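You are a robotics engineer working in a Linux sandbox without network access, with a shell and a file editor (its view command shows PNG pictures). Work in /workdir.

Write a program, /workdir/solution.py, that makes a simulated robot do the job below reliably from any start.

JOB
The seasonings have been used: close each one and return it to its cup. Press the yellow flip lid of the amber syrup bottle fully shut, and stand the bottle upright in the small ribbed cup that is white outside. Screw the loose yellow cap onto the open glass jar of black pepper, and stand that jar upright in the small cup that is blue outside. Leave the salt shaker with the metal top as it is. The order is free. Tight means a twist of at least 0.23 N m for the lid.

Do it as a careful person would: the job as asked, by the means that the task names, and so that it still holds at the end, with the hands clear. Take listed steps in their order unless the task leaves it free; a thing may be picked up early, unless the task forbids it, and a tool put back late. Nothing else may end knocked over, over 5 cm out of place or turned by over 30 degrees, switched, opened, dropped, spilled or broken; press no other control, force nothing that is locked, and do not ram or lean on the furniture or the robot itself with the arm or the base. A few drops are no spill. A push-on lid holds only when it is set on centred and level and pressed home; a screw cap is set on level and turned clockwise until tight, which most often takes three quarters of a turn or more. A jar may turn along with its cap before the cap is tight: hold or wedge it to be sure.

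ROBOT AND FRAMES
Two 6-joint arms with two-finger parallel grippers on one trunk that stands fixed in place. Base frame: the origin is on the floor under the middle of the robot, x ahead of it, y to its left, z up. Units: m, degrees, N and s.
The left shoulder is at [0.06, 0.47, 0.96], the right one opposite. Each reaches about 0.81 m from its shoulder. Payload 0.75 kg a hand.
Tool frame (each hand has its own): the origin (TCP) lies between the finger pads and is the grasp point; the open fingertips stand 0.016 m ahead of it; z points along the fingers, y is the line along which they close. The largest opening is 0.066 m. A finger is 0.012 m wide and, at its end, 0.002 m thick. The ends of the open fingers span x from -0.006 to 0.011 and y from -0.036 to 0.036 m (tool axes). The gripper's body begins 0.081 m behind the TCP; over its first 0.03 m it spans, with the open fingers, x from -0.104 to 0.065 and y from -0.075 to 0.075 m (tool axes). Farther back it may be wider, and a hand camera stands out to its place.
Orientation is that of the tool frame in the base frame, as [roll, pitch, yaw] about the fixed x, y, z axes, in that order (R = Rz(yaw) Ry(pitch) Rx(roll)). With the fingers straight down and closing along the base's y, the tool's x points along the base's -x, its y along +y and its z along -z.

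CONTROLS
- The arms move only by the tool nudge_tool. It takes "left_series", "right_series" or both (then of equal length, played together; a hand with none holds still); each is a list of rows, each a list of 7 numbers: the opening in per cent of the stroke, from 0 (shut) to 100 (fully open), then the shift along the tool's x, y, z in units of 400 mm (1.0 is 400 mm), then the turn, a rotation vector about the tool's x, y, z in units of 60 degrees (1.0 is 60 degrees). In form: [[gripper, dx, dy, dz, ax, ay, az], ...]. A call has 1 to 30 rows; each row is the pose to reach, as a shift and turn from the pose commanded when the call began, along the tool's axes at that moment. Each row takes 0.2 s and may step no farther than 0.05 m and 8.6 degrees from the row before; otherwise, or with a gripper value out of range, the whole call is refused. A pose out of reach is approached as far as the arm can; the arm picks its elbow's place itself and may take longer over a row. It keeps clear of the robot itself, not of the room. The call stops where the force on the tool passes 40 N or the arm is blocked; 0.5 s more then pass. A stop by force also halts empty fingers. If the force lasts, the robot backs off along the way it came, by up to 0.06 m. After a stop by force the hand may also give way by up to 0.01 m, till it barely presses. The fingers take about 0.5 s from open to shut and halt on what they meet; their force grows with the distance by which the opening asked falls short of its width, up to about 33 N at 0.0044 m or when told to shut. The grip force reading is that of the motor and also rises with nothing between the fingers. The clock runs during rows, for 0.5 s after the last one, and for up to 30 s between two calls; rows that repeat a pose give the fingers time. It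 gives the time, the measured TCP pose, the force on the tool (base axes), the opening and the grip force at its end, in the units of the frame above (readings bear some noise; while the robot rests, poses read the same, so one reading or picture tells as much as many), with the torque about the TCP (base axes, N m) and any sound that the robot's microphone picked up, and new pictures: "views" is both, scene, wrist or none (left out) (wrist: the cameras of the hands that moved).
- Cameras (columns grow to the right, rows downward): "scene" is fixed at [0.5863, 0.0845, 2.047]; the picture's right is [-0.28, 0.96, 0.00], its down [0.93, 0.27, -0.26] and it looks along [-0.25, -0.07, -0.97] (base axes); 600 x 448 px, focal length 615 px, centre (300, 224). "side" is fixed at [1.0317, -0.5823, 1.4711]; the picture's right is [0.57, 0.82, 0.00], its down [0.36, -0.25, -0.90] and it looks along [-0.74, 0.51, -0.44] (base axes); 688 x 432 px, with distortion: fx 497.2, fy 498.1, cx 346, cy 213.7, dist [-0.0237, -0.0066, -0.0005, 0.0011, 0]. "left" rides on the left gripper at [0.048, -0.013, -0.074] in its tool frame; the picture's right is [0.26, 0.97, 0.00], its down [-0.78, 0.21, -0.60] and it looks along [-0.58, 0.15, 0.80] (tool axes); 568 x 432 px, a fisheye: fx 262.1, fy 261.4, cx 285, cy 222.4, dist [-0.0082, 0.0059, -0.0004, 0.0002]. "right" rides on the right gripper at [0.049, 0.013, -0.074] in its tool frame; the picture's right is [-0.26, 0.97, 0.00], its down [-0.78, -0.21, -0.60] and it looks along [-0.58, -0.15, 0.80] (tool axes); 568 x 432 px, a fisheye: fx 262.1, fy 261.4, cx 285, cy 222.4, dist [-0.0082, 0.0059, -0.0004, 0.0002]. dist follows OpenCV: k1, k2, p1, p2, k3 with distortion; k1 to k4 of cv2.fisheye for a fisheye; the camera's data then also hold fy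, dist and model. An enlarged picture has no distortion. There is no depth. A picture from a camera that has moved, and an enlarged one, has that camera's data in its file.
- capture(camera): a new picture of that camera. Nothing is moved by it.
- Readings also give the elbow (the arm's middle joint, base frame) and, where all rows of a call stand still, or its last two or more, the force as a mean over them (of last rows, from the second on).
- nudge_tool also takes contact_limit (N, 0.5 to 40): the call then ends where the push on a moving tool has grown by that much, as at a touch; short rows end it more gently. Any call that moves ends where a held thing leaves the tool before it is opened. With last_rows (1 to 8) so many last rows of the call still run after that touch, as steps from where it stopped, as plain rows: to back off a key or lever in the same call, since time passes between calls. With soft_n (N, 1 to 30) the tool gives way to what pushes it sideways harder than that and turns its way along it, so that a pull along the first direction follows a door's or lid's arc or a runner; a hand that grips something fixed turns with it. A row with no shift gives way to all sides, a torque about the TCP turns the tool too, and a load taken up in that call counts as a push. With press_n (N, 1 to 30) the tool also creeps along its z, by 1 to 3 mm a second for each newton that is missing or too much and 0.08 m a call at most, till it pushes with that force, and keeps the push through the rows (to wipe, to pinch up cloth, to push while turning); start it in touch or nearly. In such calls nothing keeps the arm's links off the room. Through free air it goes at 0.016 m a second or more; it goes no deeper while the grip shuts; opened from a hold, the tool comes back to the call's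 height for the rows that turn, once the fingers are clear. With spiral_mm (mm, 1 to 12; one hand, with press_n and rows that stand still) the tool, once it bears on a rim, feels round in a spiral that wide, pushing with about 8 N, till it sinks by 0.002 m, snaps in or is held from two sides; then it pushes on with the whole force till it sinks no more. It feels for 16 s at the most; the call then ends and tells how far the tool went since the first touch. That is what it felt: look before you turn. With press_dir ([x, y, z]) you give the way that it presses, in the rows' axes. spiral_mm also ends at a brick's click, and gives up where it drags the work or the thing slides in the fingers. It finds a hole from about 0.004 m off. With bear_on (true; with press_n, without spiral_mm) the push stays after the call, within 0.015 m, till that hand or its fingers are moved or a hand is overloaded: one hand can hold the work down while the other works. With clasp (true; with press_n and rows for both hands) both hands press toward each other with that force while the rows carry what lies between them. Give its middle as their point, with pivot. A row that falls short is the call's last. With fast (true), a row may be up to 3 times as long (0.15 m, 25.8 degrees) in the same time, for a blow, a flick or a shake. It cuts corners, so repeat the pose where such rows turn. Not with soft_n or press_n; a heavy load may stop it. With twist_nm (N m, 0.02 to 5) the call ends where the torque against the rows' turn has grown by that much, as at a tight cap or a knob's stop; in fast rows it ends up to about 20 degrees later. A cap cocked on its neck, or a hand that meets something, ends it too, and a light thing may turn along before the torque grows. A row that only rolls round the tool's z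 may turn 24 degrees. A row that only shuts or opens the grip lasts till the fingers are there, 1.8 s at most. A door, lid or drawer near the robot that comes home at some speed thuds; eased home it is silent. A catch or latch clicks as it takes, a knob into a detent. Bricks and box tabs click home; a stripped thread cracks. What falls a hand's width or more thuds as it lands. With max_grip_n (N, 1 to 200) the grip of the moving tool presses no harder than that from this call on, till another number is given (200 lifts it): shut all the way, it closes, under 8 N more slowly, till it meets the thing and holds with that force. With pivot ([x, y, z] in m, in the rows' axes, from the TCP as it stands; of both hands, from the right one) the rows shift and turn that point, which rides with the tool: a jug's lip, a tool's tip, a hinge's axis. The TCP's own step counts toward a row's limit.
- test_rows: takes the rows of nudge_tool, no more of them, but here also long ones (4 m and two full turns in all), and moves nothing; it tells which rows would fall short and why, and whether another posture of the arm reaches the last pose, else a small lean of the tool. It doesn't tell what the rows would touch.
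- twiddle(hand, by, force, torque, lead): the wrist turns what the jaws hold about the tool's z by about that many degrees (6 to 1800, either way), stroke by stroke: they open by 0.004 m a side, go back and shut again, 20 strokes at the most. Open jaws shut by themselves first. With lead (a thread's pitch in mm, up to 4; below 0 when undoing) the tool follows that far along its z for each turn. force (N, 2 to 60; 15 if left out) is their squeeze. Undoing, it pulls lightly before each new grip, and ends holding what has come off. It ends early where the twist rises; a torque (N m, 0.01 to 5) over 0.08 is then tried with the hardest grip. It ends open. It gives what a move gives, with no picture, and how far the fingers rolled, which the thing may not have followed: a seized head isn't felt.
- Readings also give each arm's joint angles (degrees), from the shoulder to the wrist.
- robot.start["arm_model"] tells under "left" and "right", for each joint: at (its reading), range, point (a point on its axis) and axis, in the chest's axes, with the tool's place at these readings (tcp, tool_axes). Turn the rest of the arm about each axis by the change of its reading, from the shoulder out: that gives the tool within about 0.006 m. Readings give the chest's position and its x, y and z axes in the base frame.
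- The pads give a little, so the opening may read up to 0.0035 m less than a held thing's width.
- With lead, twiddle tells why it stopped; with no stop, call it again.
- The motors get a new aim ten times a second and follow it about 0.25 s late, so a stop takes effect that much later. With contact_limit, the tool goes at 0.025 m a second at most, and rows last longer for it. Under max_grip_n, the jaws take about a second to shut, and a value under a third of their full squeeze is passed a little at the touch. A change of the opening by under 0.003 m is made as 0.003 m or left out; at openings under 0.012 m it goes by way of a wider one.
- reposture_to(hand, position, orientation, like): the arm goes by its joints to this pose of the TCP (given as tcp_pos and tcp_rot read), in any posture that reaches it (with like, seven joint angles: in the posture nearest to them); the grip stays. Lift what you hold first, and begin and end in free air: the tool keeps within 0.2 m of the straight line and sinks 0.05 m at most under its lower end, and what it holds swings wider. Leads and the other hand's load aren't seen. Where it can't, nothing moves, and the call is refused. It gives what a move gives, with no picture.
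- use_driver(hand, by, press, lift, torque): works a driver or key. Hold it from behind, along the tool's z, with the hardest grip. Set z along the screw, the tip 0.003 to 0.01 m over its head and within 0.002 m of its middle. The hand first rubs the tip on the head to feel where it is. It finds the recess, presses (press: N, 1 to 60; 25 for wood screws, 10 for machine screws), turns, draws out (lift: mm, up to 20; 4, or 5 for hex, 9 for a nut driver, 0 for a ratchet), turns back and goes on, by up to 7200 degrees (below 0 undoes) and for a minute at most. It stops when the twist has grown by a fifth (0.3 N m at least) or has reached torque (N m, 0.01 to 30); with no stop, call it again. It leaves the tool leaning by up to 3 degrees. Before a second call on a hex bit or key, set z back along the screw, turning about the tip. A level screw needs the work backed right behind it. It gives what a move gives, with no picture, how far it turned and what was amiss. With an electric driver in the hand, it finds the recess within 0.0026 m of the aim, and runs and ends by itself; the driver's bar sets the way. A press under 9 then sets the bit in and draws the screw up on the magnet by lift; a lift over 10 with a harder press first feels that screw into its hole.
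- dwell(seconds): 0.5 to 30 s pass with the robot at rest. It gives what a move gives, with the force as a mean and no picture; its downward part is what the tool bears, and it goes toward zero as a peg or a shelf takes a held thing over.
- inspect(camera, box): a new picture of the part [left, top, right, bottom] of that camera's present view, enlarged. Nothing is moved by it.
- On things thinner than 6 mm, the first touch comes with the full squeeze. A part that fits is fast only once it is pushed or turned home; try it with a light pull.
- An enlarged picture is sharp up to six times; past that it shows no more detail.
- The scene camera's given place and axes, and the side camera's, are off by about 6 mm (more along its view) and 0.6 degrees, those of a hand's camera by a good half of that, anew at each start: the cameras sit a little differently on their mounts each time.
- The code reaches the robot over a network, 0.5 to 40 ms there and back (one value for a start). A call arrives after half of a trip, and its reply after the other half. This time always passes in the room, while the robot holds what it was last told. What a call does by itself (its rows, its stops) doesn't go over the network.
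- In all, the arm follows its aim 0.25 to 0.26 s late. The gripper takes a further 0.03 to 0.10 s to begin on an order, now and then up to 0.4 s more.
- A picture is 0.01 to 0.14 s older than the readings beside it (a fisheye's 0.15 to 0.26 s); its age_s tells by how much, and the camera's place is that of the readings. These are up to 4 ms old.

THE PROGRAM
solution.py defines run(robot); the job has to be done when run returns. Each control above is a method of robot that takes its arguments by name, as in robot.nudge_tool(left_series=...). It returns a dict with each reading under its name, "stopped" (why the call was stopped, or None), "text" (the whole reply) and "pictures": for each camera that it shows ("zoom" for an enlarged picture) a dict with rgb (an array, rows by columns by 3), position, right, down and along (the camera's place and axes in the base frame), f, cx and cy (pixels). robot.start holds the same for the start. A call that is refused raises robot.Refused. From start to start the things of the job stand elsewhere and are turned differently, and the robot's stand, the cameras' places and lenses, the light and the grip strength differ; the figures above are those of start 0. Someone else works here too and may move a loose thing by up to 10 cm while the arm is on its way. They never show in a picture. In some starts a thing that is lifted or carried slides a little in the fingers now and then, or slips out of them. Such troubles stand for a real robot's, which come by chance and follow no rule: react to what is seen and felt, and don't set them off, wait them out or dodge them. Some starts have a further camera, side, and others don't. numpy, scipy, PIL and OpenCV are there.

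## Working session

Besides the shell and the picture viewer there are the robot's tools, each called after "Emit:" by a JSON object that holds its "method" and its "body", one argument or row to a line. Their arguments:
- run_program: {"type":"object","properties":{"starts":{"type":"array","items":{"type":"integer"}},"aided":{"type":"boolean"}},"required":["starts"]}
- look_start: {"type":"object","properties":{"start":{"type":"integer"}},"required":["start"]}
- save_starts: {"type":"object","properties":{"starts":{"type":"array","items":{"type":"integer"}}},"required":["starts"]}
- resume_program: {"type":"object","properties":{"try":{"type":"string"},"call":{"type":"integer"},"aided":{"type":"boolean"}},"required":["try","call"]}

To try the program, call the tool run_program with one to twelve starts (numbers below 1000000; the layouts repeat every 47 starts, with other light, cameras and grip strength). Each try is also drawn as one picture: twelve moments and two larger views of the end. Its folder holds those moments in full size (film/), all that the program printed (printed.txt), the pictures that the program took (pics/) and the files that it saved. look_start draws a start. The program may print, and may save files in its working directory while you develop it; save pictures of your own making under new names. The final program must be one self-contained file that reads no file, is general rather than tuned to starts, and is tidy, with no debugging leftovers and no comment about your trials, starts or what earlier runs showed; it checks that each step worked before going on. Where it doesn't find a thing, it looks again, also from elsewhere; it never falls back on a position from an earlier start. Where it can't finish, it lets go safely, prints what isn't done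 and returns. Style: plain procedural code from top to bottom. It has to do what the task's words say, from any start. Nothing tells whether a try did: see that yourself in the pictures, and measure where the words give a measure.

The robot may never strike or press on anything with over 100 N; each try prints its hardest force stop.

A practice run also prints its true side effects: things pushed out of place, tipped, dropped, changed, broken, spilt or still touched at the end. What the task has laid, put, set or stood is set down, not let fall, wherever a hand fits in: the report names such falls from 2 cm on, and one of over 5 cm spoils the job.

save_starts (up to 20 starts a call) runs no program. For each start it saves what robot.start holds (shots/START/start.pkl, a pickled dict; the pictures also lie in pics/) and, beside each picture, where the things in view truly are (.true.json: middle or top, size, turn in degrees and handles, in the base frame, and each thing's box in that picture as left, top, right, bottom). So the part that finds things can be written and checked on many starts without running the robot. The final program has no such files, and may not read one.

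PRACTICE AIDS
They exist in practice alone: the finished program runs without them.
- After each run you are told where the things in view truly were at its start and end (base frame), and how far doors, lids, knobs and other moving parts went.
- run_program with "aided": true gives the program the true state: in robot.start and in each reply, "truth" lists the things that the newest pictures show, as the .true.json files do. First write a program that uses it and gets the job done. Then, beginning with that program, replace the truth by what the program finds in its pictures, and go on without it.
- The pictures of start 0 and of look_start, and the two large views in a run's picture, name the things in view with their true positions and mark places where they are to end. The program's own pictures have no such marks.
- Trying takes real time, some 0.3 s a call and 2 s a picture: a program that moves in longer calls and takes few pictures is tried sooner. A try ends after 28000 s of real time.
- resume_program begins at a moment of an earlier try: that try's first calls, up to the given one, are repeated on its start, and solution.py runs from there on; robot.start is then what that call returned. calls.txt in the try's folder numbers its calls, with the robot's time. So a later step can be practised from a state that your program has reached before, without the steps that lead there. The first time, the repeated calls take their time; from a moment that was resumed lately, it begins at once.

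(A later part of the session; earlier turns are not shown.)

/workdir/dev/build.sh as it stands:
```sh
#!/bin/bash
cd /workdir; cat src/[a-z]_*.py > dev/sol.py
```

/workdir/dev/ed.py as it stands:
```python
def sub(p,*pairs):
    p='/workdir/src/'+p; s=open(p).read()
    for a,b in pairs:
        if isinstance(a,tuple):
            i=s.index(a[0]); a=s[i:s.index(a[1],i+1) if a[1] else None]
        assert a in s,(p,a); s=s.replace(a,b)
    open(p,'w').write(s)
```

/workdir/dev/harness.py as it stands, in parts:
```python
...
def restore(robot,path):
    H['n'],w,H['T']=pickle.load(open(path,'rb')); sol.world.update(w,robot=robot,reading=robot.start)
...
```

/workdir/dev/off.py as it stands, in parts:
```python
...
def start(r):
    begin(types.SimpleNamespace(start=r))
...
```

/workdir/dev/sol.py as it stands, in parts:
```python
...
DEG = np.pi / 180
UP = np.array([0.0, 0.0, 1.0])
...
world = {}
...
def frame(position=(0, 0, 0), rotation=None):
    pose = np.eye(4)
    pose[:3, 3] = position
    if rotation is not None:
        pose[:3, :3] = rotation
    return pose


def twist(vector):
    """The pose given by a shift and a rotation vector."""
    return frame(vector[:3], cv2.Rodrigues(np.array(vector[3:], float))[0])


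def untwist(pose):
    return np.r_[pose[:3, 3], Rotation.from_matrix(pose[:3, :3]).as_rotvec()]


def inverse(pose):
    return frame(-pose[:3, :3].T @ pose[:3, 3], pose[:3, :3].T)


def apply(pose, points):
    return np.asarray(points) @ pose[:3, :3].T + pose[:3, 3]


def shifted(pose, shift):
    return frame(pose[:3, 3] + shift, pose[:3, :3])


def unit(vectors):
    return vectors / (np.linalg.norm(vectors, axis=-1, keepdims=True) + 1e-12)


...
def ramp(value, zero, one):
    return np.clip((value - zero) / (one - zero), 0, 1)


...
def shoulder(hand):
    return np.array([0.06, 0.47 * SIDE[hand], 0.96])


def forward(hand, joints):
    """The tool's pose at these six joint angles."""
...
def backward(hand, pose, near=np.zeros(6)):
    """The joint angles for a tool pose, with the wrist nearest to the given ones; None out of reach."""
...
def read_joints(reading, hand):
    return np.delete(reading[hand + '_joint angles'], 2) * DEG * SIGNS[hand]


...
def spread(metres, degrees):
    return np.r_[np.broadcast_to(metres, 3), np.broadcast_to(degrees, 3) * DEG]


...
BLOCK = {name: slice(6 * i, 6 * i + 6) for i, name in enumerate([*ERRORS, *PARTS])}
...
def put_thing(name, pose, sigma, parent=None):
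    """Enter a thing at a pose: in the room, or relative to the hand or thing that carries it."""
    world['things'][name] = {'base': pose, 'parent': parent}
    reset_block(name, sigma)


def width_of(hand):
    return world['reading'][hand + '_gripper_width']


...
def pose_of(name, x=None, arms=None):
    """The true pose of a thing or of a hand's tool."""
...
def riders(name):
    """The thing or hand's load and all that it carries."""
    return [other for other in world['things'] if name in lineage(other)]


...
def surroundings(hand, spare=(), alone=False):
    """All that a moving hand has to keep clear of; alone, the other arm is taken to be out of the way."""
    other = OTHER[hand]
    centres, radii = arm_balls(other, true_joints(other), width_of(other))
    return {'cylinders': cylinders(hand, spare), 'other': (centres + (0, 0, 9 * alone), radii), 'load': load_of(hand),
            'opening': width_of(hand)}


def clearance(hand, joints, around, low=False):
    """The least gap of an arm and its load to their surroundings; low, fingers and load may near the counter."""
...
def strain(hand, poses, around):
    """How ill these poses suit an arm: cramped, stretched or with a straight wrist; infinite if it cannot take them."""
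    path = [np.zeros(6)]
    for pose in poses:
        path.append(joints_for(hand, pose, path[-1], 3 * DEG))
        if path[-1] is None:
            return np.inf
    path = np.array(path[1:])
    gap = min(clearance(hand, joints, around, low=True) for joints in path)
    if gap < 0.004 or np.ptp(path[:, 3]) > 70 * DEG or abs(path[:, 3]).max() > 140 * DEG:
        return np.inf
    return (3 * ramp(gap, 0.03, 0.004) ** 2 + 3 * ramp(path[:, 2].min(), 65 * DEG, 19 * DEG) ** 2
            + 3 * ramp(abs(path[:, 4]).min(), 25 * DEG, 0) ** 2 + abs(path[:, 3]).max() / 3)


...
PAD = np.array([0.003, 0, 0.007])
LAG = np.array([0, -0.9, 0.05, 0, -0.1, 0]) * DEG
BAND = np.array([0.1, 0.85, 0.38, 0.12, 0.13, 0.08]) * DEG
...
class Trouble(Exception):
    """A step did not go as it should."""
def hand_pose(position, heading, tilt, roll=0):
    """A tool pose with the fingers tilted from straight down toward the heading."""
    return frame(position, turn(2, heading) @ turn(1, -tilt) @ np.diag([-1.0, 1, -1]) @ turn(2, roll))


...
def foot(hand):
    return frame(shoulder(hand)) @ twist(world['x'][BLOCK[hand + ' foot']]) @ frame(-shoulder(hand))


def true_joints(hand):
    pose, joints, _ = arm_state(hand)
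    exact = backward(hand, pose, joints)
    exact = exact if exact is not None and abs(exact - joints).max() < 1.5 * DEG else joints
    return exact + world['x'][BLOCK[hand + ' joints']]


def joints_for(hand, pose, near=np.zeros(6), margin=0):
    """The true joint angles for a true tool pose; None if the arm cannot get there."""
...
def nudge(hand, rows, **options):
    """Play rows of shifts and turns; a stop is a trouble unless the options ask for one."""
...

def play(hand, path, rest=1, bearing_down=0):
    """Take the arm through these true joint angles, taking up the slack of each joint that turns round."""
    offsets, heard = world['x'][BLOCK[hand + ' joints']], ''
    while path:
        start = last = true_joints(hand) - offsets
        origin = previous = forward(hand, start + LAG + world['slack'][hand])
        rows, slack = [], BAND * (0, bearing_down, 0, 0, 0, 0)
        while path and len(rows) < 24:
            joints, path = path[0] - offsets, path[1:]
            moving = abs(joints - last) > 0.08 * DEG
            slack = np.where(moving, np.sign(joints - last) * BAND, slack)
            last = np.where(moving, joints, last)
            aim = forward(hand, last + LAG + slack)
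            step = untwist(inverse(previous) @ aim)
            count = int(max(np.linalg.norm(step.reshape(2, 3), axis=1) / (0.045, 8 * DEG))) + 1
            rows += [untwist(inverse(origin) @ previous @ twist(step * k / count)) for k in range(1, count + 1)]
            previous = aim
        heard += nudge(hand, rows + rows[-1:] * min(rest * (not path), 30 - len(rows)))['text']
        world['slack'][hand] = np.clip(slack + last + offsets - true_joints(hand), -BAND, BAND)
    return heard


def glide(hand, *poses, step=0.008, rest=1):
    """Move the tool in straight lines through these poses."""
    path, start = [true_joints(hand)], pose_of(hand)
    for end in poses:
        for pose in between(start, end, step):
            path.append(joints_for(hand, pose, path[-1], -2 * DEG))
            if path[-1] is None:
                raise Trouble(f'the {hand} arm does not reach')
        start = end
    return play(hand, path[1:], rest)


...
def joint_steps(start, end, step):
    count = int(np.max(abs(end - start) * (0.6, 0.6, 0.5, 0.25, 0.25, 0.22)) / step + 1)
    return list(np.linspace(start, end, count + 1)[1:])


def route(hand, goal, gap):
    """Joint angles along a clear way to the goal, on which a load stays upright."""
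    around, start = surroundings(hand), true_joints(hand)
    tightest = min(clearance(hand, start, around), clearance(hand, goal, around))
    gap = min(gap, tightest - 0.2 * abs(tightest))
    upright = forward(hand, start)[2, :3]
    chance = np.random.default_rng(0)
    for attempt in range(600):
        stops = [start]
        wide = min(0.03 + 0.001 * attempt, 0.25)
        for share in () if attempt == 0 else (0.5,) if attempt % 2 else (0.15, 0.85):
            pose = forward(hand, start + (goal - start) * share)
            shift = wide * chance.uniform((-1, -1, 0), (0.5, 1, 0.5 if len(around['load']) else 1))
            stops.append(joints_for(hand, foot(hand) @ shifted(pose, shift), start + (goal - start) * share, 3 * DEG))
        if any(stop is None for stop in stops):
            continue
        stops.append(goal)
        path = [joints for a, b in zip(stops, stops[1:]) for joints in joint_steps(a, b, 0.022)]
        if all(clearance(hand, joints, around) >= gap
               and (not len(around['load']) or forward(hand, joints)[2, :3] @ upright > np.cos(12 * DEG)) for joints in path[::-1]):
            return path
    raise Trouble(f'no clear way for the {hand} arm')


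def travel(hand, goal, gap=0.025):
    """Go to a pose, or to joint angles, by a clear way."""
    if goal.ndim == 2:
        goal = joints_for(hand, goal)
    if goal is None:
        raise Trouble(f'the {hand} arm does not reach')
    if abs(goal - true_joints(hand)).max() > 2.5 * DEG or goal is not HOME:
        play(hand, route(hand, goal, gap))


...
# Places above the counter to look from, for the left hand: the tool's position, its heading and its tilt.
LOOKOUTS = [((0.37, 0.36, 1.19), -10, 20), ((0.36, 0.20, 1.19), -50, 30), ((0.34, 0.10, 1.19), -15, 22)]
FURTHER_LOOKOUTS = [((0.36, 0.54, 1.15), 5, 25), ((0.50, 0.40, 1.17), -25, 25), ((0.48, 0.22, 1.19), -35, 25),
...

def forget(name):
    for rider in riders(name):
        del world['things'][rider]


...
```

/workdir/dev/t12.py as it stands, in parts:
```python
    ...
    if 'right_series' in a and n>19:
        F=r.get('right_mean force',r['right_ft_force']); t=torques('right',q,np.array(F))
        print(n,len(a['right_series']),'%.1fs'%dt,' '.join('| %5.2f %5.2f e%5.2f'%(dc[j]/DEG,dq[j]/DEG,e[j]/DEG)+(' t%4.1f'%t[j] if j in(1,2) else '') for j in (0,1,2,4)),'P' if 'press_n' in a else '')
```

```bash
cd /workdir && cat > dev/q7.py <<'E'
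import sys,pickle; sys.path.insert(0,'/workdir/dev')
from sol import *
np.set_printoptions(precision=2,suppress=True,linewidth=200)
def jac(h,q):
    P=forward(h,q); J=[]
    for a in np.eye(6):
        Q=forward(h,q+1e-6*a); J.append(np.r_[Q[:3,3]-P[:3,3],Rotation.from_matrix(Q[:3,:3]@P[:3,:3].T).as_rotvec()]/1e-6)
    return np.array(J).T
if __name__=='__main__':
  L,T=pickle.load(open(f'/workdir/runs/{sys.argv[1]}/log.pkl','rb')); h=sys.argv[2]; last=None
  for i,(k,a,r) in enumerate(L):
    if h+'_series' in a:
        q=read_joints(r,h); tau=jac(h,q).T@np.r_[r[h+'_ft_force'],r[h+'_moment']]
        if int(sys.argv[3])<=i<=int(sys.argv[4]): print(i,'q',(q/DEG).round(0),'dq',((q-last)/DEG)[1:3].round(1),'tau',tau,'F %.0f'%np.linalg.norm(r[h+'_ft_force']),'w',r[h+'_gripper_width'],bool(r['stopped']))
        last=q
E
python dev/q7.py 023_start41 right 35 150
```

```text
35 q [ 49.  25.  82.  45. -18. -40.] dq [45.7 -8.2] tau [-0.55 -2.97  1.41  0.14 -0.15 -0.03] F 17 w 0.0659 False
36 q [ 56.  31.  80.  51. -33. -45.] dq [ 6.  -1.6] tau [-2.03 -2.77  1.62  0.48 -1.03 -0.04] F 18 w 0.0659 False
38 q [ 54.  36.  72.  54. -30. -49.] dq [ 4.7 -8.4] tau [-0.31 -2.68  1.52  0.32 -1.42 -0.02] F 21 w 0.0659 False
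40 q [ 53.  41.  62.  60. -27. -55.] dq [ 5.2 -9.5] tau [-0.9  -2.84  1.51  0.31 -1.72 -0.04] F 24 w 0.0659 False
41 q [ 54.  41.  61.  63. -29. -58.] dq [ 0.1 -0.6] tau [-1.18 -3.59 -0.36  0.13 -0.98  0.07] F 14 w 0.0659 False
43 q [ 54.  42.  61.  62. -29. -58.] dq [ 0.2 -0.2] tau [-0.54 -3.9  -0.6   0.07 -1.08  0.08] F 14 w 0.0367 False
44 q [ 54.  42.  58.  71. -27. -67.] dq [-0.1 -3.5] tau [-0.41  4.32  4.38  0.71 -0.54 -0.11] F 14 w 0.0367 False
46 q [ 54.  40.  62.  69. -27. -65.] dq [-1.3  3.9] tau [-2.05 -0.54  3.06  0.62 -1.7  -0.05] F 24 w 0.0367 True
48 q [ 54.  40.  61.  68. -27. -65.] dq [ 0.2 -0.4] tau [0.25 1.29 0.32 0.14 0.74 0.09] F 4 w 0.0656 False
49 q [ 56.  30.  80.  58. -33. -52.] dq [-10.7  18.4] tau [ 1.35  4.56 -1.19 -0.36  2.2   0.06] F 24 w 0.0656 False
50 q [ 56.  30.  80.  58. -33. -52.] dq [0. 0.] tau [-0.67  3.13  1.85  0.34  0.35 -0.05] F 5 w 0.0656 False
51 q [  7. -14.  89.  11.  74.  -8.] dq [-43.9   9.7] tau [-0.18 -0.52 -4.57  0.4  -3.37 -0.01] F 15 w 0.0656 False
52 q [ -1. -22.  91.   2.  93.   0.] dq [-7.4  1.3] tau [-0.03  0.25 -2.64  0.06 -2.38 -0.06] F 10 w 0.0656 False
62 q [ 22. -15.  83.  -3.  90.  12.] dq [ 6.2 -7.8] tau [-0.37  1.32  4.82 -0.03  2.78 -0.04] F 16 w 0.0656 False
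64 q [39. -8. 79.  6. 77. -9.] dq [ 7.7 -4.2] tau [ 0.12  1.02  4.26 -0.19  3.2   0.01] F 13 w 0.0656 False
66 q [ 59.  17.  43. -14. 100.  38.] dq [ 25.  -35.5] tau [-1.12  3.09  6.5   0.31  5.13 -0.08] F 30 w 0.0656 False
68 q [ 10. -14.  83.  -1.  94.   8.] dq [-31.7  39.7] tau [ 0.43 -0.55 -4.74  0.12 -2.78  0.03] F 18 w 0.0656 False
69 q [ -1. -21.  91.   2.  93.   0.] dq [-6.4  7.8] tau [ 0.14 -0.49 -4.68  0.15 -2.57  0.07] F 17 w 0.0656 False
70 q [ 49.  23.  86.  44. -20. -38.] dq [43.5 -4.7] tau [-0.56 -2.12  2.27  0.22  0.08 -0.05] F 17 w 0.0656 False
71 q [ 56.  29.  84.  49. -35. -42.] dq [ 6.1 -1.5] tau [-2.14 -2.72  1.57  0.5  -0.99 -0.06] F 17 w 0.0656 False
73 q [ 54.  34.  75.  51. -32. -46.] dq [ 5.3 -9.1] tau [-0.3  -2.53  1.67  0.36 -1.36 -0.03] F 20 w 0.0656 False
75 q [ 53.  39.  67.  56. -28. -52.] dq [ 4.9 -8.7] tau [-0.85 -2.94  1.37  0.28 -1.61 -0.07] F 22 w 0.0656 False
76 q [ 54.  39.  66.  58. -30. -53.] dq [ 0.  -0.1] tau [-1.73 -1.93  1.03  0.25 -0.79 -0.08] F 14 w 0.0656 False
77 q [ 54.  39.  66.  58. -30. -53.] dq [ 0.1 -0.3] tau [-1.57 -1.43  1.94  0.42 -0.85 -0.08] F 18 w 0.0656 False
79 q [ 54.  39.  66.  59. -30. -54.] dq [ 0.1 -0.2] tau [-0.92 -2.68  1.08  0.33 -1.46  0.01] F 19 w 0.037 False
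80 q [ 54.  39.  63.  66. -28. -61.] dq [-0.1 -3. ] tau [-0.33  5.13  4.35  0.69  0.   -0.12] F 11 w 0.037 False
81 q [ 54.  39.  63.  68. -28. -64.] dq [-0.4 -0.1] tau [ 0.54 10.15  5.49  0.87  1.36 -0.06] F 15 w 0.037 False
83 q [ 54.  38.  66.  65. -27. -61.] dq [-1.2  3.4] tau [-2.1  -1.11  3.01  0.61 -1.58 -0.07] F 24 w 0.037 True
85 q [ 54.  38.  66.  65. -27. -61.] dq [ 0.1 -0.4] tau [0.12 0.76 0.76 0.21 0.42 0.08] F 2 w 0.0659 False
86 q [ 56.  27.  83.  57. -33. -51.] dq [-10.2  17.1] tau [ 1.89  4.89 -1.07 -0.4   2.31  0.06] F 23 w 0.0659 False
87 q [ 56.  27.  83.  56. -34. -50.] dq [0. 0.] tau [ 0.33  2.9   1.19  0.13  0.66 -0.04] F 6 w 0.0659 False
88 q [  7. -14.  90.  11.  74.  -8.] dq [-41.7   6.9] tau [-0.07  0.43 -3.11  0.29 -2.77 -0.05] F 12 w 0.0659 False
89 q [ -1. -22.  91.   1.  93.   1.] dq [-7.6  1.1] tau [ 0.06 -0.29 -4.06  0.16 -3.06 -0.04] F 14 w 0.0659 False
99 q [ 22. -15.  82.  -3.  91.  12.] dq [ 6.8 -8.8] tau [-0.32  1.53  4.88  0.01  3.06 -0.05] F 15 w 0.0659 False
101 q [ 39.  -7.  78.   7.  77. -10.] dq [ 8.  -4.2] tau [-0.05  1.58  5.07 -0.35  3.58  0.02] F 15 w 0.0659 False
103 q [ 59.  17.  44. -14. 100.  39.] dq [ 24.2 -34.2] tau [-1.4   3.13  6.21  0.19  4.74 -0.05] F 28 w 0.0659 False
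105 q [ 10. -14.  82.  -2.  94.   8.] dq [-31.5  38.5] tau [ 0.17 -0.47 -4.73 -0.03 -2.84  0.01] F 18 w 0.0659 False
106 q [ -1. -21.  90.   2.  93.   0.] dq [-6.6  8. ] tau [ 0.3  -0.15 -4.11  0.2  -2.43  0.06] F 15 w 0.0659 False
107 q [47. 26. 63.  1. 29.  0.] dq [ 47. -27.] tau [ 0.76 -0.13  3.38  0.04  2.58 -0.05] F 17 w 0.0659 False
109 q [47. 33. 54.  1. 30.  0.] dq [ 6.9 -8.9] tau [ 0.87  1.2   5.2   0.01  3.29 -0.09] F 27 w 0.0659 False
111 q [47. 39. 46.  2. 32.  0.] dq [ 6.2 -8.4] tau [-0.34  2.24  5.83 -0.12  3.89 -0.04] F 31 w 0.0659 False
113 q [47. 39. 46.  2. 33.  0.] dq [ 0.2 -0.4] tau [ 0.44 -2.13  2.83  0.18  2.74  0.09] F 29 w 0.037 False
114 q [47. 42. 37.  2. 40.  0.] dq [ 2.4 -8.7] tau [-0.69  4.66  7.54 -0.17  5.36  0.01] F 38 w 0.037 False
116 q [47. 41. 40.  2. 40.  1.] dq [-0.5  3.1] tau [-0.53  5.09  7.67 -0.15  5.11 -0.01] F 34 w 0.037 True
118 q [47. 41. 39.  1. 40.  1.] dq [ 0.  -0.7] tau [-0.59  1.81  1.38 -0.07  0.53  0.01] F 4 w 0.0659 False
119 q [47. 28. 57.  1. 35.  1.] dq [-13.5  18.1] tau [ 0.14 -0.24 -5.54 -0.02 -3.83 -0.06] F 30 w 0.0659 False
120 q [47. 28. 58.  2. 35.  1.] dq [0.  0.2] tau [ 0.64 -0.95 -4.83  0.05 -3.13 -0.07] F 24 w 0.0659 False
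121 q [ -2. -21.  91.   3.  92.  -1.] dq [-49.1  33.2] tau [ 0.09 -0.05 -4.2   0.23 -3.32  0.01] F 15 w 0.0659 False
131 q [ 22. -15.  82.  -3.  90.  12.] dq [ 6.4 -8.3] tau [-0.45  0.91  3.52 -0.13  2.51 -0.02] F 11 w 0.0659 False
133 q [ 39.  -7.  78.   7.  77. -10.] dq [ 7.8 -4.2] tau [-0.05  0.93  4.27 -0.33  3.22 -0.01] F 14 w 0.0659 False
135 q [ 59.  17.  43. -14. 100.  39.] dq [ 24.6 -35.3] tau [-1.05  3.44  6.55  0.3   4.96 -0.11] F 29 w 0.0659 False
137 q [ 10. -14.  82.  -1.  94.   7.] dq [-31.4  39.4] tau [ 0.17 -0.14 -4.62 -0.01 -2.92  0.06] F 18 w 0.0659 False
138 q [ -0. -20.  90.   2.  93.   1.] dq [-6.5  8.1] tau [ 0.18 -0.15 -4.24  0.15 -2.38  0.07] F 16 w 0.0659 False
139 q [47. 24. 67.  1. 27.  0.] dq [ 44.3 -23.2] tau [-1.17  0.27  4.5  -0.1   3.12  0.06] F 20 w 0.0659 False
141 q [47. 30. 59.  2. 29. -0.] dq [ 6.3 -8.4] tau [ 0.21  1.36  5.51 -0.04  3.27 -0.04] F 26 w 0.0659 False
143 q [47. 36. 51.  1. 30.  1.] dq [ 5.9 -7.6] tau [ 0.1   1.22  5.29 -0.05  3.47 -0.04] F 29 w 0.0659 False
145 q [47. 36. 51.  1. 30.  1.] dq [ 0.1 -0.2] tau [ 0.38 -1.33  0.13 -0.03  0.74 -0.08] F 5 w 0.037 False
146 q [47. 38. 43.  1. 37.  1.] dq [ 1.9 -7.9] tau [-0.53  5.2   8.19 -0.08  5.23  0.01] F 36 w 0.037 False
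148 q [47. 37. 46.  2. 38.  1.] dq [-0.7  3.2] tau [-0.78  4.26  7.55 -0.16  4.85  0.  ] F 33 w 0.037 True
150 q [47. 38. 46.  1. 38.  1.] dq [ 0.3 -0.6] tau [-0.58  2.14  2.26 -0.02  1.24  0.08] F 7 w 0.0659 False
```

```bash
cd /workdir && python - <<'E'
import sys; sys.path.insert(0,'dev')
from ed import sub
sub('c_motion.py',
(('def play(hand','def glide('),'''def play(hand, path, rest=1, bearing_down=0):
    """Take the arm through these true joint angles, taking up the slack of each joint that turns round.

    A stretched arm draws in by shoulder and elbow in turn, as the friction of both at once reads like a collision.
    """
    offsets, heard = world['x'][BLOCK[hand + ' joints']], ''
    stretched = (80 if 'bottle' in riders(hand) else 60) * DEG
    while path:
        last = true_joints(hand) - offsets
        origin = previous = forward(hand, last + LAG + world['slack'][hand])
        rows, slack = [], BAND * (0, bearing_down, 0, 0, 0, 0)
        while path and len(rows) < 22:
            change, path = path[0] - offsets - last, path[1:]
            change *= abs(change) > 0.08 * DEG
            last, slack = last + change, np.where(change, np.sign(change) * BAND, slack)
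            aims = [last + slack]
            if change[1] < 0 < change[2] and last[2] < stretched:
                aims = 2 * [aims[0] - (change + slack) * np.eye(6)[2]] + 2 * [aims[0] - slack * np.eye(6)[1]]
            for aim in aims:
                step = untwist(inverse(previous) @ forward(hand, aim + LAG))
                count = int(max(np.linalg.norm(step.reshape(2, 3), axis=1) / (0.045, 8 * DEG))) + 1
                rows += [untwist(inverse(origin) @ previous @ twist(step * k / count)) for k in range(1, count + 1)]
                previous = previous @ twist(step)
        heard += nudge(hand, rows + rows[-1:] * min(rest * (not path), 30 - len(rows)))['text']
        world['slack'][hand] = np.clip(aim + offsets - true_joints(hand), -BAND, BAND)
    return heard


'''))
E
bash dev/build.sh
cat > dev/exp.py <<'E'
import harness,sol,pickle,numpy as np
from sol import *
def f(robot):
    harness.restore(robot,'/workdir/runs/023_start41/cp_bottle_106.pkl')
    world['grip']['right']=0; world['slack']['right']=BAND*(0,1,-1,0,0,0)
    put_thing('bottle',inverse(pose_of('right'))@frame(apply(pose_of('right'),PAD)-0.159*UP),spread(0.001,1),'right')
    P=pose_of('right'); d=unit((P[:3,3]-shoulder('right'))*(1,1,0))
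    for k in (0.01,0.03,0.06,0.1,0.14):
        glide('right',shifted(P,-k*d+0.003*UP))
        r=world['reading']; print(k,(pose_of('right')[:3,3]-P[:3,3])*1000,r['right_ft_force'],r['right_joint angles'])
E
```

```text
(no output)
```

Emit:
{"method": "resume_program", "body": {
  "try": "023_start41",
  "call": 114,
  "aided": true
}}

```text
start 41: the program ran to its end; ended at 240 s after 1 calls; force stops 3, the hardest at 40 N; side effects: syrup is still touched; picture: runs/025_start41/film.png
truly, at the start (base frame, m): cane syrup bottle flip lid middle [0.572, 0.076, 1.102], turned to 80.0 degrees (shut 0.0, open 150.0); cane syrup bottle middle [0.554, 0.071, 0.998], turned -73.0 degrees; fat dish top [0.338, -0.216, 0.923], turned -1.0 degrees; spice jar middle [0.469, 0.125, 0.965], turned -123.0 degrees; ramekin top [0.36, 0.336, 0.923], turned 72.0 degrees; ramekin middle [0.36, 0.336, 0.938], turned 72.0 degrees; salt shaker middle [0.45, -0.296, 0.959], turned -90.0 degrees; lid middle [0.45, 0.294, 0.924], turned -90.0 degrees; drippings dish middle [0.338, -0.216, 0.938], turned -1.0 degrees
truly, at the end (base frame, m): cane syrup bottle flip lid middle [0.544, 0.057, 1.088], turned to -0.0 degrees (shut 0.0, open 150.0); cane syrup bottle middle [0.542, 0.054, 1.0], turned -73.0 degrees; fat dish top [0.338, -0.216, 0.923], turned -1.0 degrees; spice jar middle [0.469, 0.125, 0.965], turned -123.0 degrees; ramekin top [0.36, 0.336, 0.923], turned 72.0 degrees; ramekin middle [0.36, 0.336, 0.938], turned 72.0 degrees; lid middle [0.45, 0.294, 0.924], turned -90.0 degrees; sealed bacon pack middle [0.847, 0.092, 0.981]; drippings dish middle [0.338, -0.216, 0.938], turned -1.0 degrees; salt shaker middle [0.45, -0.296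, 0.959], turned -90.0 degrees; walnut chopping board middle [0.928, 0.001, 0.943], turned -91.0 degrees; bacon rasher middle [0.946, -0.073, 0.986]; bacon rasher middle [0.949, -0.08, 0.982]
truly, parts that move: cane syrup bottle flip lid turns from 0 (shut) to 150 (open) degrees: 80 at the start, -0 to 80 on the way, -0 at the end
Traceback (most recent call last):
  File "/workdir/dev/sol.py", line 851, in glide
    return play(hand, path[1:], rest)
  File "/workdir/dev/sol.py", line 837, in play
    heard += nudge(hand, rows + rows[-1:] * min(rest * (not path), 30 - len(rows)))['text']
             ~~~~~^^^^^^^^^^^^^^^^^^^^^^^^^^^^^^^^^^^^^^^^^^^^^^^^^^^^^^^^^^^^^^^^^
  File "/workdir/dev/sol.py", line 810, in nudge
    raise Trouble(f"the {hand} arm was stopped: {reply['stopped']}")
sol.Trouble: the right arm was stopped: stopped in row 7 (right hand): the force on the tool passed its limit at 40 N (the readings are from after the stop); the commanded pose is now the measured one
```

```bash
cd /workdir && cat > dev/exp.py <<'E'
import harness,sol,pickle,numpy as np
from sol import *
def f(robot):
    harness.restore(robot,'/workdir/runs/023_start41/cp_bottle_106.pkl')
    world['grip']['right']=0; world['slack']['right']=BAND*(0,1,-1,0,0,0)
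    put_thing('bottle',inverse(pose_of('right'))@frame(apply(pose_of('right'),PAD)-0.159*UP),spread(0.001,1),'right')
    def go(tag,*d):
        q=true_joints('right'); play('right',[q+np.array([0,d[0],d[1],0,0,0])*DEG*k/3 for k in (1,2,3)],rest=2); r=world['reading']
        print(tag,d,'got',((true_joints('right')-q)/DEG)[1:3],r['right_ft_force'],'%.0f'%np.linalg.norm(r['right_ft_force']),r['right_joint angles'][3])
    go('rest',0,0);go('rest',0,0)
    for k in range(5):
        go('s',-2,0); go('e',0,3)
E
```

```text
(no output)
```

Emit:
{"method": "resume_program", "body": {
  "try": "023_start41",
  "call": 114,
  "aided": true
}}

```text
start 41: the program ran to its end; ended at 244 s after 4 calls; force stops 1, the hardest at 40 N; side effects: syrup is still touched; syrup does not stay where it was left; picture: runs/026_start41/film.png
truly, at the start (base frame, m): cane syrup bottle flip lid middle [0.572, 0.076, 1.102], turned to 80.0 degrees (shut 0.0, open 150.0); cane syrup bottle middle [0.554, 0.071, 0.998], turned -73.0 degrees; fat dish top [0.338, -0.216, 0.923], turned -1.0 degrees; spice jar middle [0.469, 0.125, 0.965], turned -123.0 degrees; ramekin top [0.36, 0.336, 0.923], turned 72.0 degrees; ramekin middle [0.36, 0.336, 0.938], turned 72.0 degrees; salt shaker middle [0.45, -0.296, 0.959], turned -90.0 degrees; lid middle [0.45, 0.294, 0.924], turned -90.0 degrees; drippings dish middle [0.338, -0.216, 0.938], turned -1.0 degrees
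truly, at the end (base frame, m): cane syrup bottle flip lid middle [0.544, 0.057, 1.093], turned to -0.0 degrees (shut 0.0, open 150.0); cane syrup bottle middle [0.541, 0.054, 1.006], turned -73.0 degrees; fat dish top [0.338, -0.216, 0.923], turned -1.0 degrees; spice jar middle [0.469, 0.125, 0.965], turned -123.0 degrees; ramekin top [0.36, 0.336, 0.923], turned 72.0 degrees; ramekin middle [0.36, 0.336, 0.938], turned 72.0 degrees; lid middle [0.45, 0.294, 0.924], turned -90.0 degrees; sealed bacon pack middle [0.847, 0.092, 0.981]; drippings dish middle [0.338, -0.216, 0.938], turned -1.0 degrees; salt shaker middle [0.45, -0.296, 0.959], turned -90.0 degrees; walnut chopping board middle [0.928, 0.001, 0.943], turned -91.0 degrees; bacon rasher middle [0.946, -0.073, 0.986]; bacon rasher middle [0.949, -0.08, 0.982]
truly, parts that move: cane syrup bottle flip lid turns from 0 (shut) to 150 (open) degrees: 80 at the start, -0 to 80 on the way, -0 at the end
rest (0, 0) got [ 0.1 -0.7] [9.6, 10.2, 5.1] 15 36.0
rest (0, 0) got [-0.   0.1] [1.9, 1.9, -0.9] 3 36.1
s (-2, 0) got [-0.  -0.2] [12.3, 13.9, -6.2] 20 36.1
Traceback (most recent call last):
  File "/workdir/dev/exp.py", line 8, in go
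    q=true_joints('right'); play('right',[q+np.array([0,d[0],d[1],0,0,0])*DEG*k/3 for k in (1,2,3)],rest=2); r=world['reading']
                            ~~~~^^^^^^^^^^^^^^^^^^^^^^^^^^^^^^^^^^^^^^^^^^^^^^^^^^^^^^^^^^^^^^^^^^^^^^^^^^^
  File "/workdir/dev/sol.py", line 837, in play
    heard += nudge(hand, rows + rows[-1:] * min(rest * (not path), 30 - len(rows)))['text']
             ~~~~~^^^^^^^^^^^^^^^^^^^^^^^^^^^^^^^^^^^^^^^^^^^^^^^^^^^^^^^^^^^^^^^^^
  File "/workdir/dev/sol.py", line 810, in nudge
    raise Trouble(f"the {hand} arm was stopped: {reply['stopped']}")
sol.Trouble: the right arm was stopped: stopped in row 3 (right hand): the force on the tool passed its limit at 40 N (the readings are from after the stop); the commanded pose is now the measured one
```

```bash
cd /workdir && cat > dev/exp.py <<'E'
import harness,sol,pickle,numpy as np
from sol import *
def f(robot):
    harness.restore(robot,'/workdir/runs/023_start41/cp_bottle_33.pkl')
    world['grip']['right']=0; world['slack']['right']=BAND*(0,-1,-1,0,0,0)
    put_thing('bottle',inverse(pose_of('right'))@frame(apply(pose_of('right'),PAD)-0.159*UP),spread(0.001,1),'right')
    P=pose_of('right'); d=unit((P[:3,3]-shoulder('right'))*(1,1,0))
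    for k in (0.007,0.02,0.05,0.1,0.14,0.2):
        glide('right',shifted(P,-k*d+0.003*UP))
        r=world['reading']; print(k,(pose_of('right')[:3,3]-P[:3,3])*1000,r['right_ft_force'],r['right_joint angles'][3],r['time'])
E
```

```text
(no output)
```

Emit:
{"method": "resume_program", "body": {
  "try": "023_start41",
  "call": 44,
  "aided": true
}}

```text
start 41: the program ran to its end; ended at 113 s after 2 calls; force stops 1, the hardest at 40 N; side effects: syrup is still touched; syrup lid is still touched; picture: runs/027_start41/film.png
truly, at the start (base frame, m): cane syrup bottle flip lid middle [0.572, 0.076, 1.102], turned to 80.0 degrees (shut 0.0, open 150.0); cane syrup bottle middle [0.554, 0.071, 0.998], turned -73.0 degrees; fat dish top [0.338, -0.216, 0.923], turned -1.0 degrees; spice jar middle [0.469, 0.125, 0.965], turned -123.0 degrees; ramekin top [0.36, 0.336, 0.923], turned 72.0 degrees; ramekin middle [0.36, 0.336, 0.938], turned 72.0 degrees; salt shaker middle [0.45, -0.296, 0.959], turned -90.0 degrees; lid middle [0.45, 0.294, 0.924], turned -90.0 degrees; drippings dish middle [0.338, -0.216, 0.938], turned -1.0 degrees
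truly, at the end (base frame, m): cane syrup bottle flip lid middle [0.546, 0.065, 1.086], turned to 0.0 degrees (shut 0.0, open 150.0); cane syrup bottle middle [0.546, 0.064, 0.998], turned -73.0 degrees; fat dish top [0.338, -0.216, 0.923], turned -1.0 degrees; spice jar middle [0.469, 0.125, 0.965], turned -123.0 degrees; ramekin top [0.36, 0.336, 0.923], turned 72.0 degrees; ramekin middle [0.36, 0.336, 0.938], turned 72.0 degrees; lid middle [0.45, 0.294, 0.924], turned -90.0 degrees; sealed bacon pack middle [0.847, 0.092, 0.981]; drippings dish middle [0.338, -0.216, 0.938], turned -1.0 degrees; salt shaker middle [0.45, -0.296, 0.959], turned -90.0 degrees; walnut chopping board middle [0.928, 0.001, 0.943], turned -91.0 degrees; bacon rasher middle [0.946, -0.073, 0.986]; bacon rasher middle [0.949, -0.08, 0.982]
truly, parts that move: cane syrup bottle flip lid turns from 0 (shut) to 150 (open) degrees: 80 at the start, -0 to 80 on the way, 0 at the end
0.007 [ -2.2  -1.7 -14.8] [18.6, 21.6, -4.1] 60.0 109.8
Traceback (most recent call last):
  File "/workdir/dev/sol.py", line 851, in glide
    return play(hand, path[1:], rest)
  File "/workdir/dev/sol.py", line 837, in play
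    heard += nudge(hand, rows + rows[-1:] * min(rest * (not path), 30 - len(rows)))['text']
             ~~~~~^^^^^^^^^^^^^^^^^^^^^^^^^^^^^^^^^^^^^^^^^^^^^^^^^^^^^^^^^^^^^^^^^
  File "/workdir/dev/sol.py", line 810, in nudge
    raise Trouble(f"the {hand} arm was stopped: {reply['stopped']}")
sol.Trouble: the right arm was stopped: stopped in row 12 (right hand): the force on the tool passed its limit at 40 N (the readings are from after the stop); the commanded pose is now the measured one
```

```bash
cd /workdir && cat > dev/q8.py <<'E'
import sys,pickle; sys.path.insert(0,'/workdir/dev')
from q7 import *
def tau_of(r,h):
    q=read_joints(r,h); w=lambda q:apply(forward(h,q),(0,0,-0.2))
    J=np.array([(w(q+1e-6*a)-w(q))/1e-6 for a in np.eye(6)[:3]]); return q,J@r[h+'_ft_force'],np.linalg.norm((w(q)-shoulder(h))[:2])
for run in sys.argv[1:]:
  L,T=pickle.load(open(f'/workdir/runs/{run}/log.pkl','rb'))
  for h in SIDE:
    last=None; R=[]
    for i,(k,a,r) in enumerate(L):
        if h+'_series' in a:
            q,tau,rad=tau_of(r,h)
            if last is not None and len(a)==1 and not r['stopped']: R.append((i,*((q-last)/DEG)[1:3],*tau[1:],rad,0.035<r[h+'_gripper_width']<0.0385 and forward(h,q)[2,3]>1.075 and h=='right',q[2]/DEG,np.linalg.norm(r[h+'_ft_force'])))
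            last=q
    R=np.array(R); U=R[R[:,6]==0]
    f=lambda m,c:'%.1f/%.1f'%(np.median(U[m,c]),U[m,c][np.argmax(abs(U[m,c]))]) if m.any() else '-'
    print(run,h,'sh up near',f((U[:,1]<-2)&(U[:,5]<0.35),3),'far',f((U[:,1]<-2)&(U[:,5]>0.35),3),'down near',f((U[:,1]>2)&(U[:,5]<0.35),3),'far',f((U[:,1]>2)&(U[:,5]>0.35),3),'el flex',f(U[:,2]>2,4),'ext',f(U[:,2]<-2,4),'maxF %.0f'%R[:,8].max())
    if R[:,6].any(): print(R[R[:,6]==1][:,[0,1,2,3,4,5,7,8]].round(1).tolist())
  del L
E
python dev/q8.py 023_start41 023_start0 023_start31 023_start15
```

```text
023_start41 left sh up near 2.5/3.3 far 4.0/4.0 down near -1.8/-2.3 far -2.0/-2.8 el flex -1.6/-2.0 ext 1.8/2.9 maxF 31
023_start41 right sh up near 2.6/3.3 far 3.9/4.2 down near -1.8/-2.3 far -2.2/-3.2 el flex -1.7/-2.3 ext 1.7/2.7 maxF 38
[[43.0, 0.2, -0.2, -3.4, -0.1, 0.5, 61.2, 13.9], [44.0, -0.1, -3.5, 3.0, 3.0, 0.5, 57.7, 14.2], [79.0, 0.1, -0.2, -2.4, 1.4, 0.5, 66.0, 18.9], [80.0, -0.1, -3.0, 3.7, 3.0, 0.5, 63.0, 10.9], [81.0, -0.4, -0.1, 8.0, 3.3, 0.5, 62.9, 15.4], [113.0, 0.2, -0.4, -4.9, 0.1, 0.5, 45.6, 29.2], [114.0, 2.4, -8.7, -0.7, 2.2, 0.5, 36.9, 37.6], [145.0, 0.1, -0.2, -2.1, -0.6, 0.5, 51.1, 5.4], [146.0, 1.9, -7.9, -0.0, 3.0, 0.5, 43.2, 35.8]]
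023_start0 left sh up near 2.4/3.4 far 3.6/3.9 down near -1.7/-2.1 far -2.3/-2.8 el flex -1.8/-4.0 ext 2.0/3.0 maxF 30
023_start0 right sh up near 2.2/3.4 far 3.2/3.5 down near -1.6/-1.7 far -2.1/-2.5 el flex -1.6/-2.0 ext 2.2/2.4 maxF 28
[[43.0, 1.0, -6.2, -0.3, 3.2, 0.5, 58.0, 28.0], [45.0, -10.0, 7.0, 5.3, -0.7, 0.4, 65.0, 25.8], [48.0, -2.2, 4.8, 4.7, -0.9, 0.4, 69.8, 23.8], [51.0, -0.5, 9.4, 3.9, -1.1, 0.4, 79.2, 19.6]]
023_start31 left sh up near 2.3/3.0 far - down near -1.6/-2.0 far -1.5/-2.0 el flex -2.0/-2.9 ext 2.6/3.0 maxF 29
023_start31 right sh up near 2.6/3.7 far 4.0/4.4 down near -1.8/-2.2 far -2.5/-2.6 el flex -1.3/-2.1 ext 1.8/3.0 maxF 35
[[42.0, 0.1, -0.4, -2.5, -0.9, 0.5, 54.1, 5.0], [43.0, 1.9, -7.8, -0.5, 2.9, 0.5, 46.3, 35.0], [45.0, -33.5, 41.1, 4.6, -1.2, 0.4, 87.4, 21.0], [48.0, -0.1, 1.7, 2.3, -1.4, 0.4, 89.1, 14.4], [49.0, 0.0, 0.0, 2.7, 1.0, 0.4, 89.1, 5.9], [50.0, 0.0, -0.1, 3.7, 3.8, 0.4, 89.0, 13.3], [51.0, 0.0, -0.8, 2.8, 1.9, 0.4, 88.2, 6.6], [52.0, 0.0, 0.0, 3.3, -0.2, 0.4, 88.2, 12.0], [53.0, 0.0, 0.3, 2.7, -0.8, 0.4, 88.5, 12.8], [54.0, -0.1, 0.0, 3.5, 2.2, 0.4, 88.5, 7.9], [57.0, -0.2, 9.5, 4.2, -1.3, 0.4, 98.0, 18.7]]
023_start15 left sh up near 2.1/2.6 far 3.4/4.0 down near -1.9/-2.5 far -1.8/-5.0 el flex -1.6/-2.0 ext 1.4/3.0 maxF 31
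023_start15 right sh up near 1.9/2.3 far 2.8/4.1 down near -1.6/-2.3 far -1.8/-2.5 el flex -1.8/2.2 ext 1.6/3.0 maxF 28
[[41.0, 1.0, -5.7, -0.8, 3.1, 0.4, 72.1, 22.9], [43.0, -22.1, 17.5, 3.4, -1.1, 0.3, 89.6, 16.1], [46.0, -0.1, 2.4, 2.0, -0.9, 0.3, 92.0, 10.2], [47.0, 0.0, 0.0, 1.8, 2.8, 0.3, 92.0, 10.4], [48.0, 0.0, -0.8, 1.6, 3.0, 0.3, 91.2, 11.8], [51.0, -0.9, 10.1, 3.3, -1.0, 0.3, 101.3, 14.5]]
```

```bash
cd /workdir && python - <<'E'
import sys; sys.path.insert(0,'dev')
from ed import sub
sub('c_motion.py',
(('def play(hand','def glide('),'''def play(hand, path, rest=1, bearing_down=0):
    """Take the arm through these true joint angles, taking up the slack of each joint that turns round."""
    offsets, heard = world['x'][BLOCK[hand + ' joints']], ''
    while path:
        last = true_joints(hand) - offsets
        origin = previous = forward(hand, last + LAG + world['slack'][hand])
        rows, slack = [], BAND * (0, bearing_down, 0, 0, 0, 0)
        while path and len(rows) < 24:
            joints, path = path[0] - offsets, path[1:]
            moving = abs(joints - last) > 0.08 * DEG
            slack = np.where(moving, np.sign(joints - last) * BAND, slack)
            last = np.where(moving, joints, last)
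            aim = forward(hand, last + LAG + slack)
            step = untwist(inverse(previous) @ aim)
            count = int(max(np.linalg.norm(step.reshape(2, 3), axis=1) / (0.045, 8 * DEG))) + 1
            rows += [untwist(inverse(origin) @ previous @ twist(step * k / count)) for k in range(1, count + 1)]
            previous = aim
        heard += nudge(hand, rows + rows[-1:] * min(rest * (not path), 30 - len(rows)))['text']
        world['slack'][hand] = np.clip(slack + last + offsets - true_joints(hand), -BAND, BAND)
    return heard


'''))
E
bash dev/build.sh
cat > dev/exp.py <<'E'
import harness,sol,pickle,numpy as np
from sol import *
def tau(r,h='right'):
    q=read_joints(r,h); w=lambda q:apply(forward(h,q),(0,0,-0.2))
    J=np.array([(w(q+1e-6*a)-w(q))/1e-6 for a in np.eye(6)[:3]]); return (J@r[h+'_ft_force'])[1:]
def f(robot):
    harness.restore(robot,'/workdir/runs/023_start41/cp_bottle_33.pkl')
    world['grip']['right']=0; world['slack']['right']=BAND*(0,-1,-1,0,0,0)
    put_thing('bottle',inverse(pose_of('right'))@frame(apply(pose_of('right'),PAD)-0.159*UP),spread(0.001,1),'right')
    P=pose_of('right'); d=unit((P[:3,3]-shoulder('right'))*(1,1,0))
    for k,z in ((0,0.02),(0,0.04),(0,0.05),(0.01,0.05),(0.02,0.05),(0.05,0.05),(0.1,0.05),(0.14,0.05),(0.2,0.05)):
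        try: glide('right',shifted(P,-k*d+z*UP))
        except Trouble as t: print(str(t)[:50])
        r=world['reading']; print(k,(pose_of('right')[:3,3]-P[:3,3])*1000,'F %.0f'%np.linalg.norm(r['right_ft_force']),r['right_joint angles'][1:4:2],tau(r))
E
```

```text
(no output)
```

Emit:
{"method": "resume_program", "body": {
  "try": "023_start41",
  "call": 44,
  "aided": true
}}

```text
start 41: the program ran to its end; ended at 124 s after 9 calls; force stops 3, the hardest at 40 N; side effects: syrup is still touched; syrup lid is still touched; picture: runs/028_start41/film.png
truly, at the start (base frame, m): cane syrup bottle flip lid middle [0.572, 0.076, 1.102], turned to 80.0 degrees (shut 0.0, open 150.0); cane syrup bottle middle [0.554, 0.071, 0.998], turned -73.0 degrees; fat dish top [0.338, -0.216, 0.923], turned -1.0 degrees; spice jar middle [0.469, 0.125, 0.965], turned -123.0 degrees; ramekin top [0.36, 0.336, 0.923], turned 72.0 degrees; ramekin middle [0.36, 0.336, 0.938], turned 72.0 degrees; salt shaker middle [0.45, -0.296, 0.959], turned -90.0 degrees; lid middle [0.45, 0.294, 0.924], turned -90.0 degrees; drippings dish middle [0.338, -0.216, 0.938], turned -1.0 degrees
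truly, at the end (base frame, m): cane syrup bottle flip lid middle [0.415, -0.081, 1.153], turned to 0.0 degrees (shut 0.0, open 150.0); cane syrup bottle middle [0.427, -0.073, 1.066], turned -75.0 degrees; fat dish top [0.338, -0.216, 0.923], turned -1.0 degrees; spice jar middle [0.469, 0.125, 0.965], turned -123.0 degrees; ramekin top [0.36, 0.336, 0.923], turned 72.0 degrees; drippings dish middle [0.338, -0.216, 0.938], turned -1.0 degrees; ramekin middle [0.36, 0.336, 0.938], turned 72.0 degrees; salt shaker middle [0.45, -0.296, 0.959], turned -90.0 degrees; lid middle [0.45, 0.294, 0.924], turned -90.0 degrees
truly, parts that move: cane syrup bottle flip lid turns from 0 (shut) to 150 (open) degrees: 80 at the start, 0 to 80 on the way, 0 at the end
0 [ 1.2  1.  11.9] F 11 [41.4, 55.3] [4.3 3. ]
0 [ 1.7  1.9 29.3] F 14 [41.2, 51.7] [7.7 3.4]
0 [ 1.1  2.2 45.7] F 15 [41.0, 49.7] [8.6 3.9]
the right arm was stopped: stopped in row 2 (right
0.01 [ 0.8  1.9 32.8] F 21 [41.0, 51.5] [-1.4  1.5]
the right arm was stopped: stopped in row 4 (right
0.02 [0.2 0.4 4.5] F 19 [41.1, 55.1] [-0.8  1.8]
the right arm was stopped: stopped in row 4 (right
0.05 [ -3.   -2.3 -12.3] F 23 [40.6, 58.4] [-2.2  1.7]
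0.1 [-65.  -72.7  40.5] F 25 [19.1, 87.0] [ 6.1 -0.9]
0.14 [ -95.  -104.6   51.9] F 22 [10.7, 97.6] [ 5.7 -0.9]
0.2 [-135.9 -151.2   54.7] F 20 [-0.1, 111.5] [ 4.9 -1.1]
```

```bash
cd /workdir && python - <<'E'
import sys; sys.path.insert(0,'dev')
from ed import sub
sub('c_motion.py',
("""            'opening': width_of(hand)}""","""            'opening': width_of(hand), 'elbow': 65 * DEG}"""),
('''    """How ill these poses suit an arm: cramped, stretched or with a straight wrist; infinite if it cannot take them."""
''','''    """How ill these poses suit an arm; infinite if it cannot take them.

    It counts if the arm is cramped, if its wrist is straight, and if it is stretched so far that the friction
    of its joints would read like a collision.
    """
'''),
("3 * ramp(path[:, 2].min(), 65 * DEG, 19 * DEG) ** 2","(max(around['elbow'] - path[:, 2].min(), 0) / (13 * DEG)) ** 2"),
('''on which a load stays upright."""''','''on which a load stays upright and, if it can, low."""'''),
(("    upright = forward","def travel"),'''    loaded, upright = len(around['load']) > 0, forward(hand, start)[2, :3]
    elbow = min(start[2], goal[2], 80 * DEG)
    chance = np.random.default_rng(0)
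    for attempt in range(900):
        stops = [start]
        wide = min(0.03 + 0.001 * (attempt % 300), 0.25)
        for share in () if attempt == 0 else (0.5,) if attempt % 2 else (0.15, 0.85):
            pose = forward(hand, start + (goal - start) * share)
            shift = wide * chance.uniform((-1, -1, 0), (1, 1, attempt // 300 / 2 if loaded else 1))
            stops.append(joints_for(hand, foot(hand) @ shifted(pose, shift), start + (goal - start) * share, 3 * DEG))
        if any(stop is None or stop[2] < elbow for stop in stops):
            continue
        stops.append(goal)
        path = [joints for a, b in zip(stops, stops[1:]) for joints in joint_steps(a, b, 0.022)]
        if all(clearance(hand, joints, around) >= gap
               and not (loaded and forward(hand, joints)[2, :3] @ upright < np.cos(12 * DEG)) for joints in path[::-1]):
            return path
    raise Trouble(f'no clear way for the {hand} arm')


'''))
sub('d_task.py',
(("LOOKOUTS = [((0.37","def forget"),'''LOOKOUTS = [((0.37, 0.36, 1.19), -10, 20), ((0.36, 0.21, 1.19), -50, 30), ((0.34, 0.13, 1.19), -22, 27)]
FURTHER_LOOKOUTS = [((0.36, 0.54, 1.19), 5, 20), ((0.47, 0.40, 1.19), -25, 28), ((0.46, 0.24, 1.19), -35, 36),
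                    ((0.38, 0.07, 1.19), -45, 40)]


'''))
E
bash dev/build.sh; python - <<'E'
import sys; sys.path.insert(0,'/workdir/dev')
from sol import *
for p,h,t in LOOKOUTS+FURTHER_LOOKOUTS: print((backward('left',hand_pose(p,h*DEG,t*DEG))/DEG).round())
E
```

```text
[-22. -14.  82.   4.  92. -11.]
[-38.  -9.  80.  -6.  80.  12.]
[-57.   5.  63.  15.  90. -32.]
[ 15. -18.  86.  -4.  93.  10.]
[-5. -3. 73. -9. 84. 19.]
[-28.  -0.  72.  -4.  72.   7.]
[-53.   8.  64.   6.  69.  -9.]
```

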